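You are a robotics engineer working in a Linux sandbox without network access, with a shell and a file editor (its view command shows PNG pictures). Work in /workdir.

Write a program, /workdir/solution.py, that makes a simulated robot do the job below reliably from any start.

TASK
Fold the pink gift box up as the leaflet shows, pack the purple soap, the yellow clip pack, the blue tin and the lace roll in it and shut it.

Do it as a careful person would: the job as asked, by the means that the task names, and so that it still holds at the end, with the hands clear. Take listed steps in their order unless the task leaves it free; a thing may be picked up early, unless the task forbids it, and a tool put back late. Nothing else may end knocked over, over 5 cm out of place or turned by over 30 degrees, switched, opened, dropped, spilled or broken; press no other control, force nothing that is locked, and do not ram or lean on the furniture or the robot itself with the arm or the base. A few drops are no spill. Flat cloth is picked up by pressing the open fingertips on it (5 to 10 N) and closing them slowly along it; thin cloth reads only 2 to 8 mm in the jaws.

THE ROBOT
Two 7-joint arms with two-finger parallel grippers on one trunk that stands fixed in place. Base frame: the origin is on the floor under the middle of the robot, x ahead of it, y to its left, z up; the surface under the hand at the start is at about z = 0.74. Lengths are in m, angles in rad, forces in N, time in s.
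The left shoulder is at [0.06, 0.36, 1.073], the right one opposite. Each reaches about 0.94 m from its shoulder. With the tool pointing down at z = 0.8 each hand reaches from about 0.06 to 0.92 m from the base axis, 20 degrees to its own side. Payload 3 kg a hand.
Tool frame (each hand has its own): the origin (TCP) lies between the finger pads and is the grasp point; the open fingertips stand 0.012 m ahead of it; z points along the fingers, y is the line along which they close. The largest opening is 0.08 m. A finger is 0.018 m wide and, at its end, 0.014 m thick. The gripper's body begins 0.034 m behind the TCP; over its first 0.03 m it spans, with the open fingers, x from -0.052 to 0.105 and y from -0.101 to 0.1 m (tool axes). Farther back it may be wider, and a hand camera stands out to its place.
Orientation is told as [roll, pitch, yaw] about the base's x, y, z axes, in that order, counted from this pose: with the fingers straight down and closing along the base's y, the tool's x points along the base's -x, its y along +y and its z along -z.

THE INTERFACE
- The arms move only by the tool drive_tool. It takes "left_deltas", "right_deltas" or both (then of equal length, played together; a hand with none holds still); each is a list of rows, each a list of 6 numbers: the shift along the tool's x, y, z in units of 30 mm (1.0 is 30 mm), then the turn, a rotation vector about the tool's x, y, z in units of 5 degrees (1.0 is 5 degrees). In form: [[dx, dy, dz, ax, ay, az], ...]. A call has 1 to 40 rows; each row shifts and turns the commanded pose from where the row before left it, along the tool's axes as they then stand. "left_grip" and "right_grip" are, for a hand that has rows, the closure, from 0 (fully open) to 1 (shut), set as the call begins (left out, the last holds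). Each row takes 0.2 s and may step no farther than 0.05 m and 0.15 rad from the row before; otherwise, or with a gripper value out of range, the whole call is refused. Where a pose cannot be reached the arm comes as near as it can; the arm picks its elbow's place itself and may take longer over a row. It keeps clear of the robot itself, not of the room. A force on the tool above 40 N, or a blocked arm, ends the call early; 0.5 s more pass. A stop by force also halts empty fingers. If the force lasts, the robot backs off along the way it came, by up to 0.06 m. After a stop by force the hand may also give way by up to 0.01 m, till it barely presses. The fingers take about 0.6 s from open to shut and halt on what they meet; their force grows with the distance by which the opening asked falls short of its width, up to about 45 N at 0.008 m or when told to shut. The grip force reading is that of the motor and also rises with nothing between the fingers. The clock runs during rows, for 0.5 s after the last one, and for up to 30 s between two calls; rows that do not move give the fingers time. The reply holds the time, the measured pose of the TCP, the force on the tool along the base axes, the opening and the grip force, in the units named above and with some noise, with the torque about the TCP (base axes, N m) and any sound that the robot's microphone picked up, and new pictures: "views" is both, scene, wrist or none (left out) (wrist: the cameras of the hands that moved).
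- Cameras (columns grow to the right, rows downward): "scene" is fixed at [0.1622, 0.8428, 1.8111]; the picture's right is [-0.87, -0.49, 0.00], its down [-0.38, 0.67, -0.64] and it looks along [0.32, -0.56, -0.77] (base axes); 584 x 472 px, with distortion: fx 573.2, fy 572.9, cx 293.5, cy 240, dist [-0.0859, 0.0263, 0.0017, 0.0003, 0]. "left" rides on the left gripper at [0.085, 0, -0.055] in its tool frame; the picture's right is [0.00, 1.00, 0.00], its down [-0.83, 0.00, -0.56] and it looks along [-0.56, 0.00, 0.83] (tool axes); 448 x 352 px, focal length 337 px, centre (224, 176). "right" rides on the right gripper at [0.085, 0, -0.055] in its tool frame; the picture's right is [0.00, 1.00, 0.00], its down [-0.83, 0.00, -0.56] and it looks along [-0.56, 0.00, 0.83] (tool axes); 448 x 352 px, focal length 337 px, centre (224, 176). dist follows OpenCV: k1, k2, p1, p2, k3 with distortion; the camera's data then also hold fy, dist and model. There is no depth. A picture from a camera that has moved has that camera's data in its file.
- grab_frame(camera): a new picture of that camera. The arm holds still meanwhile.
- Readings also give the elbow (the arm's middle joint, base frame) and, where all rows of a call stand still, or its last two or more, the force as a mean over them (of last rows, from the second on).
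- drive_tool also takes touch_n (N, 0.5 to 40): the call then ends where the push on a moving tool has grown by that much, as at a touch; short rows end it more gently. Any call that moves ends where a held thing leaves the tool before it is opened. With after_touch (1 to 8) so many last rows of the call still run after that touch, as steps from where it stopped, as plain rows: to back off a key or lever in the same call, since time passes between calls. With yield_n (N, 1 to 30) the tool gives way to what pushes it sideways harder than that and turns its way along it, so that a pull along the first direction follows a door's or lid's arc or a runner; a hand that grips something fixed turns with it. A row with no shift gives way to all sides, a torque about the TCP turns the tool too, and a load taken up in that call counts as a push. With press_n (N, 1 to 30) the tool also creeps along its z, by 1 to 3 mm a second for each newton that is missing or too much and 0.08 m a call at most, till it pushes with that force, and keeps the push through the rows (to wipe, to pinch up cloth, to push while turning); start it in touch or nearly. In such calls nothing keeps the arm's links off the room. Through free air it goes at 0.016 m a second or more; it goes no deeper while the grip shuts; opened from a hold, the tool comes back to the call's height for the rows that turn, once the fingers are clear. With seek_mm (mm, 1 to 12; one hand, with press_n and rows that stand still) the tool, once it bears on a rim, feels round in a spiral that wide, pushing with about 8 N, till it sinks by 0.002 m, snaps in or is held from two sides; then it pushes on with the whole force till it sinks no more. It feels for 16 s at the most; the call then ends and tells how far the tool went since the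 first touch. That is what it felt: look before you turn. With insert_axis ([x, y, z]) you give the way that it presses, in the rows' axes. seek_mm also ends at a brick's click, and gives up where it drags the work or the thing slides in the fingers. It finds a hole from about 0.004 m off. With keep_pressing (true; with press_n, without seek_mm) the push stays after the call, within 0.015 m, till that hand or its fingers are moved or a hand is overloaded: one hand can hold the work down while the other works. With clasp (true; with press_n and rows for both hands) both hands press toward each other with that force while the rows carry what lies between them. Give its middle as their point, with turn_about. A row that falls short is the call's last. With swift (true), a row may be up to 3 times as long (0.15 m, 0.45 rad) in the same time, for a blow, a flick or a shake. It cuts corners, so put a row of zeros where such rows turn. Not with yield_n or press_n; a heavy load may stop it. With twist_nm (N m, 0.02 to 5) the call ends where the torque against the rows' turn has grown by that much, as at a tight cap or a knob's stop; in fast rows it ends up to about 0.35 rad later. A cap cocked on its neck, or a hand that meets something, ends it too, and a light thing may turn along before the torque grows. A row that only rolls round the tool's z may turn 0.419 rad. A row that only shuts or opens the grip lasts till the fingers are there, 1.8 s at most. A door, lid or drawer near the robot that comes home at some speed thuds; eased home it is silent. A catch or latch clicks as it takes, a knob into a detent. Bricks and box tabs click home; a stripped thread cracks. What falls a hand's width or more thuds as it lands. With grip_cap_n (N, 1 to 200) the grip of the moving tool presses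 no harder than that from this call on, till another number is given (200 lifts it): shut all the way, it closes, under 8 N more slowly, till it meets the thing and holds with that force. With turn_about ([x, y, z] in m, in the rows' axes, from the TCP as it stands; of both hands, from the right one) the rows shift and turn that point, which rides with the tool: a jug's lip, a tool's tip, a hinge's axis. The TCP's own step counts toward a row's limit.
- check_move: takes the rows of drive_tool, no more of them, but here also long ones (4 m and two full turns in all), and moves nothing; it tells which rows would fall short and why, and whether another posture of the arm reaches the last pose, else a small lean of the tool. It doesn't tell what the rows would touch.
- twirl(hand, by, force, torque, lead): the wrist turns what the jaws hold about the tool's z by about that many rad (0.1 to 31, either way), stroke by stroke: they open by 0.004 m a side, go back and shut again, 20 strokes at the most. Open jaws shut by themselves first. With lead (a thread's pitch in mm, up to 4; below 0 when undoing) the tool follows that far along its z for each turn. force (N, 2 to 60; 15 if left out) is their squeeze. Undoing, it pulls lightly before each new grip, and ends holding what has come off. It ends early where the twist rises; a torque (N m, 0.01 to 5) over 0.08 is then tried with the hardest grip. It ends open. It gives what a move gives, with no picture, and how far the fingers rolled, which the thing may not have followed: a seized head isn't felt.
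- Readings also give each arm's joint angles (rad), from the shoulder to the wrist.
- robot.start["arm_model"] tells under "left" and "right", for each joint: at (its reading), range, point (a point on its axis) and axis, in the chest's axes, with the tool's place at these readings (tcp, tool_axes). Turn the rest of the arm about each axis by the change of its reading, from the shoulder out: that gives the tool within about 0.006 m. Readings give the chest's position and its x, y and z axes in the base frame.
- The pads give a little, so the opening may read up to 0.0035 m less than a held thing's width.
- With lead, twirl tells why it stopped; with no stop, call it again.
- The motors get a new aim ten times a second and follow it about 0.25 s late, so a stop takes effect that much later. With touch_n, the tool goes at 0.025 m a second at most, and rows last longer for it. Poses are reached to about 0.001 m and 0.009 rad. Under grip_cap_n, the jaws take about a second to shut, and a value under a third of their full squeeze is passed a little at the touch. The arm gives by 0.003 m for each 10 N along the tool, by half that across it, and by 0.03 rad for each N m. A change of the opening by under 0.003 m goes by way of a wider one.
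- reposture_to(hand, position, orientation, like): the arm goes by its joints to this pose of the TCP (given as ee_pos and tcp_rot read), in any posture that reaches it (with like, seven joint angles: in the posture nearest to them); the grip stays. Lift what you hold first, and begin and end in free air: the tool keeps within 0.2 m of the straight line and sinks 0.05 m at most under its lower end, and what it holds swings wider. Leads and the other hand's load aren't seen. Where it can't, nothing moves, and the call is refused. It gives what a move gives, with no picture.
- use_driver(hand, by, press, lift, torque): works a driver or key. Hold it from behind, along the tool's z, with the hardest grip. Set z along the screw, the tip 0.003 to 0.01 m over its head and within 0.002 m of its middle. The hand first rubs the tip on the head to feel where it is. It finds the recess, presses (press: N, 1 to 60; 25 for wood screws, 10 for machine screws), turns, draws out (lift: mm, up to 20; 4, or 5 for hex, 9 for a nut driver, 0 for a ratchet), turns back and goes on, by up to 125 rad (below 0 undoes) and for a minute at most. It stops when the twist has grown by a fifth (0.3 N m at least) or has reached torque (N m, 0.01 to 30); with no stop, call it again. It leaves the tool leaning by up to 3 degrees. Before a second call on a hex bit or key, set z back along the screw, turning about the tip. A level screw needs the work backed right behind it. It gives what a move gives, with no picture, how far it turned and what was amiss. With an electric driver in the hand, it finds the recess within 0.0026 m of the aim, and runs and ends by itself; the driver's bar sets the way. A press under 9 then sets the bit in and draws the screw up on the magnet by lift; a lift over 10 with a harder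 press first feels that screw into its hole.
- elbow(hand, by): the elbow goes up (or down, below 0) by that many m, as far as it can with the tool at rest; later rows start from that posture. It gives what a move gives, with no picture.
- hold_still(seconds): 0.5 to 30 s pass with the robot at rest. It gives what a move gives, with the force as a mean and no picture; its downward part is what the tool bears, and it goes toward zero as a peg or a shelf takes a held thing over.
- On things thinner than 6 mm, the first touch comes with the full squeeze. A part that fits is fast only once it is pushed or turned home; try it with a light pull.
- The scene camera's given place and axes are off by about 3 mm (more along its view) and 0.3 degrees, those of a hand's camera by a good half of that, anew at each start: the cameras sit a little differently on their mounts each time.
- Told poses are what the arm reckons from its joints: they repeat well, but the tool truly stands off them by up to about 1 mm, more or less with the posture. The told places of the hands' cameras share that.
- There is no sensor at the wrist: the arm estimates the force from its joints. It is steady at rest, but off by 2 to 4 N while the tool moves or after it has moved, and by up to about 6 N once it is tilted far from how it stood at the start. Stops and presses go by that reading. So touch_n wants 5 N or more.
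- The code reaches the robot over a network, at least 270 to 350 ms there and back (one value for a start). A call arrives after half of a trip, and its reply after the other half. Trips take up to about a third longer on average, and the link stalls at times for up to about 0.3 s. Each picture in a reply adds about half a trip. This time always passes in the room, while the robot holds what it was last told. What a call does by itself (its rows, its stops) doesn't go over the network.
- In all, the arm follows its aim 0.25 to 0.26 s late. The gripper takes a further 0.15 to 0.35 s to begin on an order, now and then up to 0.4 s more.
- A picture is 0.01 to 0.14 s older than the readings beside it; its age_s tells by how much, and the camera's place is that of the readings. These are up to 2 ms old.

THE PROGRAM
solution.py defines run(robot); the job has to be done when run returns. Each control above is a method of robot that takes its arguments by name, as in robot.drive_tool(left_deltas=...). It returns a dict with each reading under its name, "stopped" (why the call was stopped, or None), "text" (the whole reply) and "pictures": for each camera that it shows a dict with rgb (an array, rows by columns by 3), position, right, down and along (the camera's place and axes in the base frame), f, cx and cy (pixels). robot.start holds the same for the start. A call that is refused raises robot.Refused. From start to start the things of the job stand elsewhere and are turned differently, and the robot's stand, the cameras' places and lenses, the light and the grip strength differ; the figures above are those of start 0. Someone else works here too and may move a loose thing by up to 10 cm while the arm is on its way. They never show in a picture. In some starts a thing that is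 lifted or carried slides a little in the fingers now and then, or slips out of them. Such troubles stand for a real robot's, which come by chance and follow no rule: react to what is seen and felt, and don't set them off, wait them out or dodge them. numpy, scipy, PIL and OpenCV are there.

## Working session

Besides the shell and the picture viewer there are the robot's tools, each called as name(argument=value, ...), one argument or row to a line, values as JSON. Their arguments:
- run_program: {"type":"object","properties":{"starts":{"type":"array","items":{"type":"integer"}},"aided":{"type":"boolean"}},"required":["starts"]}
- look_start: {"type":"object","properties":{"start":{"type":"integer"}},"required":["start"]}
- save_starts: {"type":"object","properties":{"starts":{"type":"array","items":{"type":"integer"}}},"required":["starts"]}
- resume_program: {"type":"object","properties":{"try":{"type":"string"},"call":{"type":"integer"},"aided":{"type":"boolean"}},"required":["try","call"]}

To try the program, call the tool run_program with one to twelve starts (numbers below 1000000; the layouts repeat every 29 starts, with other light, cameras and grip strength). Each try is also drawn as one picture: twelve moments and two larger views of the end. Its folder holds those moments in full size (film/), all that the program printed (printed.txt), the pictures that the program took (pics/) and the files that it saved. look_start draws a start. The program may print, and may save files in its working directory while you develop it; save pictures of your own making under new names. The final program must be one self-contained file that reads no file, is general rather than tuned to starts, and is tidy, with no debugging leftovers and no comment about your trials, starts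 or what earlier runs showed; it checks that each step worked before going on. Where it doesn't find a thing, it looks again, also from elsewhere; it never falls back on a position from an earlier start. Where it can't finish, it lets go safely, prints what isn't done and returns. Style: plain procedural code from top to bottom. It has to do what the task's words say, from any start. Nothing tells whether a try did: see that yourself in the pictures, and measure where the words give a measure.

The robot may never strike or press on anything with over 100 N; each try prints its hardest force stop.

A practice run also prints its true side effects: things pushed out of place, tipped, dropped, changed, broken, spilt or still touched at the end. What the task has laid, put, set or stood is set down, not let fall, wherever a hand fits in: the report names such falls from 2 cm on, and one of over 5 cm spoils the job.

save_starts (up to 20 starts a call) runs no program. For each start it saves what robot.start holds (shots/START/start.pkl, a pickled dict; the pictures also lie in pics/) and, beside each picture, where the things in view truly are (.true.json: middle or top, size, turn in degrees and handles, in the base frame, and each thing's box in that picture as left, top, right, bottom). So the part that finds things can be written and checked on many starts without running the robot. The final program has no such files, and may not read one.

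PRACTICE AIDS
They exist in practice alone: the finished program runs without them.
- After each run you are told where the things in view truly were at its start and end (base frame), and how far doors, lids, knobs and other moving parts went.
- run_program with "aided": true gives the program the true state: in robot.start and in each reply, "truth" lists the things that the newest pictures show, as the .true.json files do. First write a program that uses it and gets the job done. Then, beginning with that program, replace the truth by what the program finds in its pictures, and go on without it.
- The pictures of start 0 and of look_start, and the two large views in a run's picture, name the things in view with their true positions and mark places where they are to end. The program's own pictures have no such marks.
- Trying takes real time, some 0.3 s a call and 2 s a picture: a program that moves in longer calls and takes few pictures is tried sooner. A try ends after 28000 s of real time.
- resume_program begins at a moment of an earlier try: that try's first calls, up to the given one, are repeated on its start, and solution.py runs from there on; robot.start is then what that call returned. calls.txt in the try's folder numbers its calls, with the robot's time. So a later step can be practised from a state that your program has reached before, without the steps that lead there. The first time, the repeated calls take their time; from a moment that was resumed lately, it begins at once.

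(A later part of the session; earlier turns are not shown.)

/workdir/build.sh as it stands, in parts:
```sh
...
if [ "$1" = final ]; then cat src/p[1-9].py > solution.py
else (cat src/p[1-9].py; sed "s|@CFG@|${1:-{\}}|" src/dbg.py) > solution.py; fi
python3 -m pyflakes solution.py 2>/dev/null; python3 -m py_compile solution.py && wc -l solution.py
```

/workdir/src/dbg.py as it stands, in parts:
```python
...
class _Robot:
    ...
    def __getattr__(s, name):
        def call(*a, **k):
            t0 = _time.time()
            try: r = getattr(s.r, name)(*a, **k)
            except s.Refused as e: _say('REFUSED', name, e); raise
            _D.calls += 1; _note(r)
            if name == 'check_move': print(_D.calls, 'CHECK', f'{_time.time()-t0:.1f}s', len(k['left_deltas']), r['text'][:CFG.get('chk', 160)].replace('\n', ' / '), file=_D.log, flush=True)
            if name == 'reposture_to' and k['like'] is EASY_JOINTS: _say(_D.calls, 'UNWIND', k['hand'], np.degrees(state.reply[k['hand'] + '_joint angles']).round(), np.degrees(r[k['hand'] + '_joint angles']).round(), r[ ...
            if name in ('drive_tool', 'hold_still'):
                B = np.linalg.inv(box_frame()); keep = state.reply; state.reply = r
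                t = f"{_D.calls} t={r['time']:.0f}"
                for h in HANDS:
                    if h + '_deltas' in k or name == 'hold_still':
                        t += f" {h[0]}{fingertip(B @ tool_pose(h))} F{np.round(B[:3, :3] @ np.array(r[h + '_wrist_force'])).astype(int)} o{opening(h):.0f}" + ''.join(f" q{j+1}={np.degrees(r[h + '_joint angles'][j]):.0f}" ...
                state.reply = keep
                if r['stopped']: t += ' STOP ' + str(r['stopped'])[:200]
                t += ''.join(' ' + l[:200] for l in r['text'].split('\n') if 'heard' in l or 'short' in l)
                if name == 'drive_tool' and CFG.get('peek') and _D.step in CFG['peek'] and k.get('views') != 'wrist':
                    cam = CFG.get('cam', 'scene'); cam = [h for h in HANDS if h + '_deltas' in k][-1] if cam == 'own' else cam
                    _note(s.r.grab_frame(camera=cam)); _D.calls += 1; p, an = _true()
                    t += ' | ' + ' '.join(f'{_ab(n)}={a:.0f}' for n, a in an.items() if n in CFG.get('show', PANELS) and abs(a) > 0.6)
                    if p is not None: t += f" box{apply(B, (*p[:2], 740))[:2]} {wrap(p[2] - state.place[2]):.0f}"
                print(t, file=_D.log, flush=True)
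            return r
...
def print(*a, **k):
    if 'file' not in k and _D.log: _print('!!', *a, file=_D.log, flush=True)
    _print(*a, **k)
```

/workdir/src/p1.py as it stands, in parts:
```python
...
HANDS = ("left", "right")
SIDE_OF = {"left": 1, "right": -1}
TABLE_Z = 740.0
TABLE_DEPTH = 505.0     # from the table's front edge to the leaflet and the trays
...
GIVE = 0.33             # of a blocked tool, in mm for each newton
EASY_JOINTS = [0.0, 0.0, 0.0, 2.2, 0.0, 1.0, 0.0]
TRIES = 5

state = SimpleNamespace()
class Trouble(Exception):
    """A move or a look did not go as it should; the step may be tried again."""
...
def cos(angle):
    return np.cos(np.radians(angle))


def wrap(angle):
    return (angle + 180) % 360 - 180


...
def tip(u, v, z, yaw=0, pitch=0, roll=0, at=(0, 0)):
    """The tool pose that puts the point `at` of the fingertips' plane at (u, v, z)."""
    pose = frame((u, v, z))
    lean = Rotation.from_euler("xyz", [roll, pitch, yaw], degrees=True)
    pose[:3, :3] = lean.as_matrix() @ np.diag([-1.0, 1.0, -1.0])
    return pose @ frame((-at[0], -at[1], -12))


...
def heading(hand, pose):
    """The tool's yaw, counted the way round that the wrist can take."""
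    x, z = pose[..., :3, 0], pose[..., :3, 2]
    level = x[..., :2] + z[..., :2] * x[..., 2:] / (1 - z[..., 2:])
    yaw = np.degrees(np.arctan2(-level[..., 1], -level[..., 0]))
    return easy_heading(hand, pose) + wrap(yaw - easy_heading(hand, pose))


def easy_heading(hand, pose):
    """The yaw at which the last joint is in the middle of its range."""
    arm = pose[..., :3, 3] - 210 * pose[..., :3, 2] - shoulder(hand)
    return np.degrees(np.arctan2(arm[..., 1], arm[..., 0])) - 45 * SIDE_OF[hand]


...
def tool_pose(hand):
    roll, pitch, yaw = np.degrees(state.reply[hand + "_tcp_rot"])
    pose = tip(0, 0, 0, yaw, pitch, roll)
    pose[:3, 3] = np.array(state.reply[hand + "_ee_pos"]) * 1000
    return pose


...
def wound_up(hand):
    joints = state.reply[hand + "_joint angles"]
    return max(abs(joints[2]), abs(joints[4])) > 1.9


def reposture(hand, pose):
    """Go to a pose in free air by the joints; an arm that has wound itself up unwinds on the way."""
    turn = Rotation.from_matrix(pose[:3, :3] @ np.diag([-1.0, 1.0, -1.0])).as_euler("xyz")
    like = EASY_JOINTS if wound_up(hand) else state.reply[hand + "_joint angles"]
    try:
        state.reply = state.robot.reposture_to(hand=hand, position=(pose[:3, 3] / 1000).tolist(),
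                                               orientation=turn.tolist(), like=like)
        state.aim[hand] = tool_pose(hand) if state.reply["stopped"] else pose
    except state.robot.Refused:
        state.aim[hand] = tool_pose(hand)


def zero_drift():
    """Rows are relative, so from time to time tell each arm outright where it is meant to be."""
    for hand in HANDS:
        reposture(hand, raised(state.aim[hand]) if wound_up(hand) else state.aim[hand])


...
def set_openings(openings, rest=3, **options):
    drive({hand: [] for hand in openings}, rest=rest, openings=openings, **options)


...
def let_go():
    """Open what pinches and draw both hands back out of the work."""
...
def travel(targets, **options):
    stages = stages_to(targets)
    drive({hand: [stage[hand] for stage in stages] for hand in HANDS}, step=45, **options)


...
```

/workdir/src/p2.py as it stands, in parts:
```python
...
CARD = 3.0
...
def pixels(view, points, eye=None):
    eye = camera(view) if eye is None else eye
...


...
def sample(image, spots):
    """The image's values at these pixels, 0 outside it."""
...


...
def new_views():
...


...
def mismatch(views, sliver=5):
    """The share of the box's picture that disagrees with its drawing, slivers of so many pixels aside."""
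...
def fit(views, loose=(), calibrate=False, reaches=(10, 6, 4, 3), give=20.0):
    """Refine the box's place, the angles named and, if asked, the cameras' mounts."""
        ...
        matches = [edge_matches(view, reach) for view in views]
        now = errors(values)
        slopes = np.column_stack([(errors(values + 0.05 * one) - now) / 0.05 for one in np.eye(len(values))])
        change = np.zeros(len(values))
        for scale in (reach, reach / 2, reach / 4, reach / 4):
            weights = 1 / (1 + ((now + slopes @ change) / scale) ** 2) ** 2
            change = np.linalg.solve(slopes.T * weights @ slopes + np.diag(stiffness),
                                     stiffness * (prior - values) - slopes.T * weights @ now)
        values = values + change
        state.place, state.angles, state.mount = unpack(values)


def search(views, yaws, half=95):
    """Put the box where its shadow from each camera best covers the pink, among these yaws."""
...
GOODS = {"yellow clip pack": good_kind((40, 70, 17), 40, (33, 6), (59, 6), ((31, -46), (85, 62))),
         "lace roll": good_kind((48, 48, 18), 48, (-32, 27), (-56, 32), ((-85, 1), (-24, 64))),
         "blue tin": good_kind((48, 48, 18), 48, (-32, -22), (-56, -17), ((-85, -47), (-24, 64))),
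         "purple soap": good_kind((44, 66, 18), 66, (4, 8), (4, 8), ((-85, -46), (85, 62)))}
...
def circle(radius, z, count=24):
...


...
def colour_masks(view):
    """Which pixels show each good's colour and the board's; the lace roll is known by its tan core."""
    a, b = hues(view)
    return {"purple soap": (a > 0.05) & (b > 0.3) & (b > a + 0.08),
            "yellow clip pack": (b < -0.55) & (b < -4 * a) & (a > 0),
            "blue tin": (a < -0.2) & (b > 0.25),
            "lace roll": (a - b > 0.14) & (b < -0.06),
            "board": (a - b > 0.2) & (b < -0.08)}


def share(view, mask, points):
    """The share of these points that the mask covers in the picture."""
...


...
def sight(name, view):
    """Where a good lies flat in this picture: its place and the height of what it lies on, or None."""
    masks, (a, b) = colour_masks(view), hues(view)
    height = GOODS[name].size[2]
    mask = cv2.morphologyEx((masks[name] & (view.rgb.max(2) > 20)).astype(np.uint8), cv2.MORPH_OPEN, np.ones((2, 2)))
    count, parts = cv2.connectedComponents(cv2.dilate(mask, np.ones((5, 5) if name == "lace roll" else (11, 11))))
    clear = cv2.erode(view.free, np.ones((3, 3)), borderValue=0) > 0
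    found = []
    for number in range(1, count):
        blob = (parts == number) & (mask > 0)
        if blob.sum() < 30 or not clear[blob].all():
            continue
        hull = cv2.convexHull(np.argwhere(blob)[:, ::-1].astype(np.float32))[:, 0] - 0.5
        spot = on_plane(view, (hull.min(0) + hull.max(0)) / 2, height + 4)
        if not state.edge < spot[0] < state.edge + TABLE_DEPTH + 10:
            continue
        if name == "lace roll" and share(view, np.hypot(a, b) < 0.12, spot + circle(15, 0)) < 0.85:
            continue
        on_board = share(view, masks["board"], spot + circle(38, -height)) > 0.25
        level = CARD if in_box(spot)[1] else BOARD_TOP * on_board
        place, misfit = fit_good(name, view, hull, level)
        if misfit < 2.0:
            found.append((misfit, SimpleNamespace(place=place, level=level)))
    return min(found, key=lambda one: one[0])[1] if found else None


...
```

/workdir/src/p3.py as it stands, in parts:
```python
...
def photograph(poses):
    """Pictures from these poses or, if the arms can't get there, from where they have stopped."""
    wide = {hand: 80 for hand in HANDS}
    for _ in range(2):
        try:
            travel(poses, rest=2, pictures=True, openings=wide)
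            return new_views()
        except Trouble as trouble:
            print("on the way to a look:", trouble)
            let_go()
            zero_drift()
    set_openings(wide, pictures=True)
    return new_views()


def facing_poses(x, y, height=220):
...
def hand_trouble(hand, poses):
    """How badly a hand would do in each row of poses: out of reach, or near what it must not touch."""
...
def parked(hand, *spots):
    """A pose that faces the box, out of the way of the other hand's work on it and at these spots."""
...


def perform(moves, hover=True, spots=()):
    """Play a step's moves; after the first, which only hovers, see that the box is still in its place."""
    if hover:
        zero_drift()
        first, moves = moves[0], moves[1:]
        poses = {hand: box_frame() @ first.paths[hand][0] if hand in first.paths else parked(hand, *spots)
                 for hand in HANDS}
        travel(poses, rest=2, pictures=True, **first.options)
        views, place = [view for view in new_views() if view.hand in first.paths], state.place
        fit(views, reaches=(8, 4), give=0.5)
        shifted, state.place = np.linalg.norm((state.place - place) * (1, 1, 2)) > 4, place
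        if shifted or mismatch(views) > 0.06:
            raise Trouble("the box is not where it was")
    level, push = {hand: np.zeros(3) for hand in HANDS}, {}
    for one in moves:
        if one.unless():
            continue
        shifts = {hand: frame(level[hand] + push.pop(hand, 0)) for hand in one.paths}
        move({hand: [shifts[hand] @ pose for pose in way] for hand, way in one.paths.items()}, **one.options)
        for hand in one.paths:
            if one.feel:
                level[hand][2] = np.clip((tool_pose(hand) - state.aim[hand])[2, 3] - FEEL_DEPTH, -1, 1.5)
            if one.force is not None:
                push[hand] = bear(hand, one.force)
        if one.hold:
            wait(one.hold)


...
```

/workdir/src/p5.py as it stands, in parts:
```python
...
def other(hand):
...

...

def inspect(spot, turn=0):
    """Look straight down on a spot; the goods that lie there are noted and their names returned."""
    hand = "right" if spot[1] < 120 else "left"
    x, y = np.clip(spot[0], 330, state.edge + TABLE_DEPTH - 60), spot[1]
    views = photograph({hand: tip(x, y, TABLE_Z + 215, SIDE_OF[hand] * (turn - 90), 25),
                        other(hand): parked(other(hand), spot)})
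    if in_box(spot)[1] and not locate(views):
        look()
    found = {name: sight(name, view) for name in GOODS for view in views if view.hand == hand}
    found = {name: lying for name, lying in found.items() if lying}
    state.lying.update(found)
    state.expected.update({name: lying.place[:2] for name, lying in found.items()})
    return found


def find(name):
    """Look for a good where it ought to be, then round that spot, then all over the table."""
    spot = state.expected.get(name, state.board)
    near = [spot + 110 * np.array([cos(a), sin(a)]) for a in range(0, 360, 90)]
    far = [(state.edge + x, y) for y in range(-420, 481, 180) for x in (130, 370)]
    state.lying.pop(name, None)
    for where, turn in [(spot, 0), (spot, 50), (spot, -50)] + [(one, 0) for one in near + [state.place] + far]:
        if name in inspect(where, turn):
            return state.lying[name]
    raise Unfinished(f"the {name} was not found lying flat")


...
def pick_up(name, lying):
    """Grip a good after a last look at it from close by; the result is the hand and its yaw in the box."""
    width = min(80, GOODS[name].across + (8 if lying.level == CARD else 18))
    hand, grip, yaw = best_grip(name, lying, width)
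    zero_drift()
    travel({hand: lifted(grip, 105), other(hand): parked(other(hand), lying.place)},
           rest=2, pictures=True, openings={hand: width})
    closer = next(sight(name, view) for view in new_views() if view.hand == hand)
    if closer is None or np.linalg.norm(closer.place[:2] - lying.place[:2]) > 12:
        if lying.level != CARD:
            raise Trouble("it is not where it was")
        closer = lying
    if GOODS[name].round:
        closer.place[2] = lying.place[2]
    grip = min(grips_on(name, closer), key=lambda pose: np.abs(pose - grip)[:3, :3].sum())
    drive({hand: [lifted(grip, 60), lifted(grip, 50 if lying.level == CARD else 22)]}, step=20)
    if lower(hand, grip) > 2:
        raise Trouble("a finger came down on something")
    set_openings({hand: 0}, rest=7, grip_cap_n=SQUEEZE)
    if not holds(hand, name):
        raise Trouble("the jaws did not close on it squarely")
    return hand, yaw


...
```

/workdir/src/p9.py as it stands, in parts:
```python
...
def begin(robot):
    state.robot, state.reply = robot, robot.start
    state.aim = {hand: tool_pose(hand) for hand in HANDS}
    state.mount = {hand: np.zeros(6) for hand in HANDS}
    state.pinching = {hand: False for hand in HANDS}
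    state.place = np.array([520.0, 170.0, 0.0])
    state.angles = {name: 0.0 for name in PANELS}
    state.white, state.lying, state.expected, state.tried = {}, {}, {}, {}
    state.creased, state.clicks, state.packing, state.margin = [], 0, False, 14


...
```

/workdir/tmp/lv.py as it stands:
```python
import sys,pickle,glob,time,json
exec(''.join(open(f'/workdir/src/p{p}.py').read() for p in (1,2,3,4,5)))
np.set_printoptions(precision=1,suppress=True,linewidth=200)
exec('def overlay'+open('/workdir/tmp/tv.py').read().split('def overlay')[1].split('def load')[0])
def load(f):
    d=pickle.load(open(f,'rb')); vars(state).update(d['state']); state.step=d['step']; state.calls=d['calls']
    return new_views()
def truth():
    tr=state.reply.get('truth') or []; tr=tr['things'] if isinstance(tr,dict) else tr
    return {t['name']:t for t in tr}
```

View /workdir/tmp/m1.png

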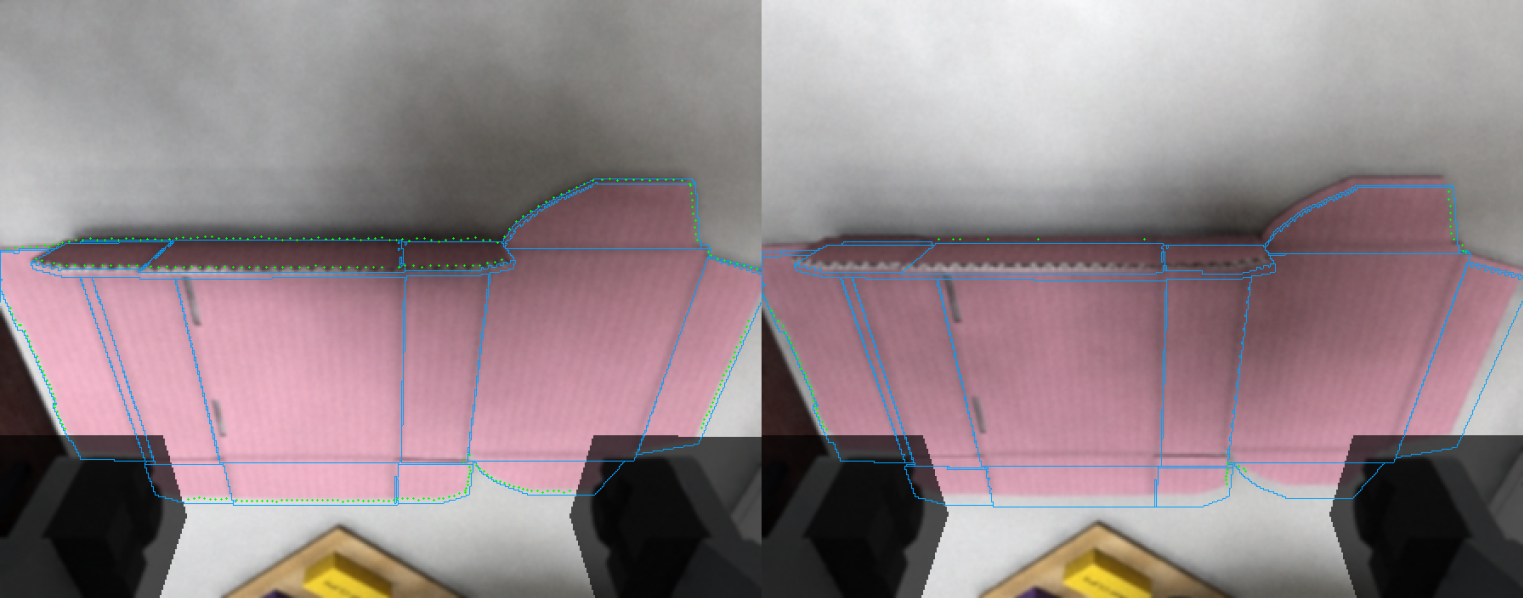

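```bash
cd /workdir && for s in 0 7 14 17 20 22 2 3 9 23 26 5; do echo -n "$s: "; sed -n '/^front wall/,/wing (call/p' runs/077_start$s/log.txt | grep -v CHECK | python3 -c "
import sys,re
L=[l for l in sys.stdin]
k=[i for i,l in enumerate(L) if re.search(r' [lr]\[ *-?5\d\.\d* +-18\d\.\d* +5\d',l)][0]
out=[]
for l in L[k-2:k-1]+L[k+1:k+3]+L[k+4:k+15]:
    m=re.search(r' [lr]\[ *\S+ +(\S+) +(\S+) *\] F\[ *\S+ +(\S+) +(\S+)\] o(\d+)',l)
    if not m: break
    out.append('%.0f,%.0f(%s,%s)%s'%(float(m[1]),float(m[2]),m[3],m[4],'' if m[5]=='54' else 'o'+m[5])+('*' if 'click' in l else ''))
    if 'click' in l: break
print(' '.join(out))
"; done; echo; sed -n '/look v27 c191/,$p' runs/077_start26/log.txt | grep -v CHECK | sed 's/ q3=[-0-9]*//' | cut -c1-110 | head -19
```

```text
0: -88,89(-2,3) -104,75(-3,3) -86,58(-1,7) -58,40(-2,6) -53,40(-1,6)o30 -53,16(0,4)o30 -59,15(1,6)o21 -63,16(-1,7)o9 -63,16(0,6)o9 -63,7(-3,13)o9*
7: -88,89(0,4) -104,74(-2,4) -86,57(0,8) -58,40(0,6) -53,40(0,7)o31 -53,16(1,6)o30 -59,16(3,6)o21 -63,16(2,8)o9 -63,16(2,6)o9 -63,7(-1,12)o9*
14: -88,89(-1,4)o53 -104,75(-2,3)o53 -86,58(1,7) -58,41(0,6) -53,40(-1,4)o32 -53,16(0,5)o30 -59,15(2,3)o23 -61,16(3,3)o22 -62,16(1,4)o14 -64,16(-1,3)o9*
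17: -88,88(-1,1) -104,74(-2,1)o53 -86,56(0,6) -58,39(0,5) -53,38(0,4)o31 -53,16(-1,6)o31 -59,15(1,5)o21 -62,16(4,5)o17 -64,16(-2,7)o9 -64,15(0,6)o9 -64,5(-1,10)o9*
20: -88,89(-2,3) -104,75(-3,2) -85,58(0,7) -58,40(0,5) -53,40(-1,5)o31 -52,17(-1,6)o30 -58,16(1,3)o20 -63,17(-2,8)o9 -63,17(1,7)o9 -63,7(-1,10)o9*
22: -87,87(-2,3) -104,74(-1,3) -86,57(0,9) -57,40(0,6) -53,40(0,5)o31 -53,15(2,6)o30 -58,15(3,5)o21 -63,16(0,11)o9 -63,15(0,10)o9 -62,7(-1,16)o9*
2: -88,88(-2,4) -104,74(-3,4) -85,57(1,8) -58,39(-1,8) -53,39(-1,8)o31 -53,15(0,6)o30 -59,14(2,4)o22 -62,15(0,7)o14 -64,15(0,7)o9 -64,15(-1,7)o9 -63,6(-4,15)o9*
3: -88,89(0,3) -103,75(-2,3) -86,58(1,8) -58,41(-2,7) -53,41(0,6)o31 -52,16(2,5)o30 -59,15(3,2)o22 -62,16(5,3)o18 -64,16(1,3)o9 -64,15(2,2)o9 -63,7(-3,12)o9*
9: -88,89(0,3) -104,74(-1,2)o53 -86,58(1,8) -59,39(1,4) -53,39(0,4)o31 -53,15(2,3)o30 -58,14(5,2)o23 -62,15(2,3)o15 -64,15(0,5)o9 -64,15(0,4)o9 -63,7(-4,12)o9*
23: -88,89(-3,4) -104,75(-2,4) -86,58(0,8) -57,41(-1,5) -52,40(0,7)o30 -53,15(2,4)o30 -59,15(2,3)o22 -61,15(3,4)o21 -63,16(2,5)o15 -64,15(0,4)o9 -64,15(1,3)o9 -63,7(1,12)o10*
26: -88,88(-1,1) -104,75(-3,2) -86,58(0,8) -58,45(-2,15) -54,40(-2,7)o31 -53,24(-2,19)o31 -59,15(0,4)o18 -64,13(0,-2)o8 -64,13(1,0)o9 -63,8(-5,13)o9 -60,13(-1,-4)o18 -64,13(2,-2)o9 -64,13(2,-1)o9 -63,8(-5,12)o9
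5: -88,88(-2,4) -104,75(-1,4) -85,58(1,8) -57,40(0,7) -53,39(0,5)o31 -54,14(1,4)o30 -59,13(-1,0)o17 -60,14(1,0)o17 -64,13(0,0)o8 -64,13(0,0)o9 -63,8(-6,16)o9 -60,13(1,0)o18 -63,13(1,0)o9 -63,13(1,-1)o9

  look v27 c191 t=550 at[476,260,-50] mm=0.000 err[0.0,0.5,0.2] FW=48/52 WT=77/33 IW=24/70
195 t=561 l[-95.   29.7  90.1] F[1 0 0] o40 r[  52.1 -114.   102.2] F[0 0 0] o40
196 t=563 l[-95.5  30.   30.1] F[0 0 1] o40
197 t=565 l[-90.8  29.7  30.7] F[2 0 1] o2/40
198 t=567 r[  52.  -114.2   44.9] F[-1  0  1] o40
199 t=574 r[ 51.6 -49.1  36. ] F[-2 -2 -1] o40
200 t=575 r[ 52.2 -53.1  37.2] F[-3  1 -1] o30
201 t=577 r[ 52.6 -52.9  13.5] F[-2  1  1] o30
202 t=579 r[ 51.8 -59.   13. ] F[-2  0 -2] o18
203 t=581 r[ 52.1 -62.8  12.7] F[-2 -2 -1] o9/28
204 t=583 r[ 52.1 -62.8  12.7] F[-2 -3 -1] o9/28
205 t=586 r[ 52.  -62.2  12.4] F[ 1 -9 16] o9/28
206 t=589 r[ 52.3 -58.8  12.5] F[ 0 -1 -4] o18
207 t=591 r[ 52.1 -63.1  12. ] F[-1 -1 -2] o9/37
208 t=592 r[ 52.3 -63.2  12.5] F[-1  0  0] o9/10
209 t=595 r[ 52.  -62.2   9.1] F[-1 -6 14] o9/10
210 t=597 l[-91.3  29.9  30.8] F[ 1  0 -1] o34 r[ 51.9 -62.5  10.1] F[-4 -2 -2] o30
211 t=599 l[-93.4  30.4  90.2] F[ 1  0 -2] o34 r[ 52.  -62.8  78.4] F[-2  0 -3] o31
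212 t=606 l[-129.   216.5  219.8] F[ 2  0 -1] o80 r[129.9  -2.7 218.6] F[-3 -1  0] o80
```

```bash
cd /workdir && python3 - <<'EOF'
def sub(path, a, b):
    s=open(path).read(); assert s.count(a)==1, (path,a); open(path,'w').write(s.replace(a,b))
p='src/p1.py'
sub(p,'EASY_JOINTS = [0.0, 0.0, 0.0, 2.2, 0.0, 1.0, 0.0]\n','')
sub(p,'''    return max(abs(joints[2]), abs(joints[4])) > 1.9
''','''    return abs(joints[2]) > 1.3 or abs(joints[4]) > 1.9
''')
sub(p,'''    like = EASY_JOINTS if wound_up(hand) else state.reply[hand + "_joint angles"]
''','''    like, s = state.reply[hand + "_joint angles"], SIDE_OF[hand]
    if wound_up(hand):
        bearing = np.radians(easy_heading(hand, pose) + 45 * s)
        like = [-s * bearing, like[1] * np.cos(like[2]), 0, like[3], 0, 0.9, s * (np.radians(heading(hand, pose)) - bearing)]
''')
sub(p,'like=like)','like=list(map(float, like)))')
sub('src/dbg.py',"k['like'] is EASY_JOINTS","wound_up(k['hand'])")
p='src/p3.py'
sub(p,'''    for _ in range(2):
        try:
            travel(poses, rest=2, pictures=True, openings=wide)
            return new_views()
        except Trouble as trouble:
            print("on the way to a look:", trouble)
            let_go()
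            zero_drift()
    set_openings(wide, pictures=True)''','''    for _ in range(2):
        try:
            travel(poses, rest=2, pictures=True, openings=wide)
            if not any(map(wound_up, HANDS)):
                return new_views()
            zero_drift()
            break
        except Trouble as trouble:
            print("on the way to a look:", trouble)
            let_go()
            zero_drift()
    set_openings(wide, pictures=True)''')
sub(p,'''        views, place = [view for view in new_views() if view.hand in first.paths], state.place
        fit(views, reaches=(8, 4), give=0.5)
        shifted, state.place = np.linalg.norm((state.place - place) * (1, 1, 2)) > 4, place
        if shifted or mismatch(views) > 0.06:
''','''        views, place = new_views(), state.place
        wrong = mismatch(views, sliver=15)
        fit(views, reaches=(8, 4), give=0.5)
        shift, state.place = np.linalg.norm((state.place - place) * (1, 1, 2)), place
        if shift > 4 + state.doubts or wrong > 0.035 * (1 + state.doubts):
            state.doubts += 1
''')
sub(p,'''            raise Trouble("the box is not where it was")
''','''            raise Trouble("the box is not where it was")
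        state.doubts = 0
''')
sub('src/p9.py','''    state.creased, state.clicks, state.packing, state.margin = [], 0, False, 14''','''    state.creased, state.packing, state.margin = [], False, 14
    state.clicks = state.doubts = 0''')
p='src/p2.py'
sub(p,'''        values = values + change
''','''        values = values + change
        values[3:3 + len(loose)] = np.maximum(values[3:3 + len(loose)], -1)
''')
sub(p,'''"yellow clip pack": (b < -0.55) & (b < -4 * a) & (a > 0),''','''"yellow clip pack": (b < np.where(view.rgb[..., 1] > 200, -0.25, -0.55)) & (b < -4 * a) & (a > -0.03),''')
sub(p,'''        if name == "lace roll" and share(view, np.hypot(a, b) < 0.12, spot + circle(15, 0)) < 0.85:
            continue
''','''        pale = (np.hypot(a, b) < 0.12) & (view.rgb[..., 2] > 1.3 * np.median(view.rgb[..., 2][blob]))
        if name == "lace roll" and share(view, pale, spot + circle(15, 0)) < 0.85:
            continue
''')
p='src/p5.py'
sub(p,'''def inspect(spot, turn=0):
    """Look straight down on a spot; the goods that lie there are noted and their names returned."""
    hand = "right" if spot[1] < 120 else "left"
    x, y = np.clip(spot[0], 330, state.edge + TABLE_DEPTH - 60), spot[1]
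    views = photograph({hand: tip(x, y, TABLE_Z + 215, SIDE_OF[hand] * (turn - 90), 25),
                        other(hand): parked(other(hand), spot)})
''','''def viewpoints(spot):
    """Hands and poses for looking straight down on a spot, the easiest first."""
    x, y = np.clip(spot[0], 330, state.edge + TABLE_DEPTH - 60), spot[1]
    options = [(hand, yaw, tip(x, y, TABLE_Z + 215, yaw, 25)) for hand in HANDS for yaw in range(0, 360, 45)]
    options.sort(key=lambda one: hand_trouble(one[0], one[2][None]) + 0.03 * abs(wrap(one[1] + 90 * SIDE_OF[one[0]])))
    return [(hand, pose) for hand, _, pose in options]


def inspect(spot, viewpoint=0):
    """Look straight down on a spot; the goods that lie there are noted and their names returned."""
    hand, pose = viewpoints(spot)[viewpoint]
    views = photograph({hand: pose, other(hand): parked(other(hand), spot)})
''')
sub(p,'''    for where, turn in [(spot, 0), (spot, 50), (spot, -50)] + [(one, 0) for one in near + [state.place] + far]:
        if name in inspect(where, turn):''','''    for where, viewpoint in [(spot, 0), (spot, 2), (spot, 3)] + [(one, 0) for one in near + [state.place] + far]:
        if name in inspect(where, viewpoint):''')
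sub(p,'''        if lying.level != CARD:
            raise Trouble("it is not where it was")
        closer = lying
''','''        state.doubts += 1
        if lying.level != CARD and (closer or state.doubts < 2):
            raise Trouble("it is not where it was")
        closer = lying
    state.doubts = 0
''')
EOF
cat > tmp/g.py <<'EOF'
exec(open('/workdir/tmp/lv.py').read())
st={n:[0,0,0,[]] for n in GOODS}
for run in sys.argv[1:]:
  for f in sorted(glob.glob(run+'/v*.pkl')):
    d=pickle.load(open(f,'rb'))
    if d['step'] not in GOODS: continue
    V=load(f); T=truth()
    if any(state.pinching.values()): continue
    for v in V:
        if abs(tool_pose(v.hand)[2,2]+cos(12))<0.005: continue
        for n in GOODS:
            l=sight(n,v); t=T.get(n); c=np.array(t['centre'])*1000 if t else None
            if t is not None:
                px=pixels(v,c+circle(42,9)); vis=(px>3).all() and (px<(445,349)).all() and sample(v.free.astype(np.float32),px[None]).min()>0.9
                if vis and n==state.step: st[n][0]+=1
                if vis and l is None and n==state.step: st[n][1]+=1; print('miss',f[9:],v.hand,n,c)
            if l is not None:
                e=np.linalg.norm(l.place[:2]-c[:2]) if t else 999
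                if e>4: st[n][2]+=1; print('bad',f[9:],v.hand,n,l.place,round(e,1))
                else: st[n][3].append(e)
for n,s in st.items(): print(n,s[:3],len(s[3]),np.percentile(s[3],[50,95]))
EOF
python3 tmp/g.py runs/077_start{0,7,14,20} runs/076_start{1,4} > tmp/o1 & python3 tmp/g.py runs/077_start{2,22,3,9,23} runs/076_start{8,12,15} >tmp/o2; wait; cat tmp/o1 tmp/o2 | cut -c1-110 | head -50
```

```text
miss start0/v053.pkl left blue tin [424. 168. 752.]
miss start7/v034.pkl right yellow clip pack [600. -45. 756.]
miss start7/v039.pkl left yellow clip pack [501. 114. 751.]
miss start20/v051.pkl right yellow clip pack [ 442. -206.  756.]
miss start4/v046.pkl right yellow clip pack [517.  66. 751.]
miss start4/v060.pkl right purple soap [ 542. -148.  757.]
yellow clip pack [40, 4, 0] 72 [1.1 2.9]
lace roll [27, 0, 0] 66 [0.8 1.8]
blue tin [28, 1, 0] 54 [0.9 2.2]
purple soap [21, 1, 0] 54 [0.9 1.6]
miss start2/v040.pkl right yellow clip pack [ 640. -183.  756.]
miss start2/v060.pkl left blue tin [418. 163. 752.]
miss start22/v039.pkl right yellow clip pack [523.  69. 751.]
miss start22/v049.pkl right blue tin [ 568. -141.  757.]
miss start22/v055.pkl left blue tin [470. 144. 752.]
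miss start3/v048.pkl right blue tin [ 510. -270.  757.]
miss start3/v054.pkl left blue tin [422. 166. 752.]
miss start9/v051.pkl left blue tin [493. 198. 752.]
miss start8/v042.pkl right yellow clip pack [441. -89. 756.]
miss start8/v044.pkl right yellow clip pack [441. -89. 756.]
miss start12/v037.pkl right yellow clip pack [492.  91. 751.]
miss start12/v053.pkl right purple soap [ 550. -137.  757.]
miss start12/v057.pkl right purple soap [480. 117. 752.]
yellow clip pack [45, 5, 0] 108 [0.8 1.8]
lace roll [40, 0, 0] 102 [0.9 2.1]
blue tin [50, 6, 0] 72 [1.1 2.1]
purple soap [34, 2, 0] 67 [1.  1.9]
```

```bash
cd /workdir && ls && wc -l src/*.py && cat build.sh
```

```text
__pycache__
build.sh
last.sh
lib0.py
old
pics
runs
shots
solution.py
src
start0
tmp
  108 src/dbg.py
   23 src/gather.py
  298 src/p1.py
  470 src/p2.py
  329 src/p3.py
  278 src/p4.py
  343 src/p5.py
   28 src/p9.py
 1877 total
#!/bin/bash
# build.sh final | build.sh '{"resume": "...", "until": "...", "peek": [...]}'
cd /workdir
if [ "$1" = final ]; then cat src/p[1-9].py > solution.py
else (cat src/p[1-9].py; sed "s|@CFG@|${1:-{\}}|" src/dbg.py) > solution.py; fi
python3 -m pyflakes solution.py 2>/dev/null; python3 -m py_compile solution.py && wc -l solution.py
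```

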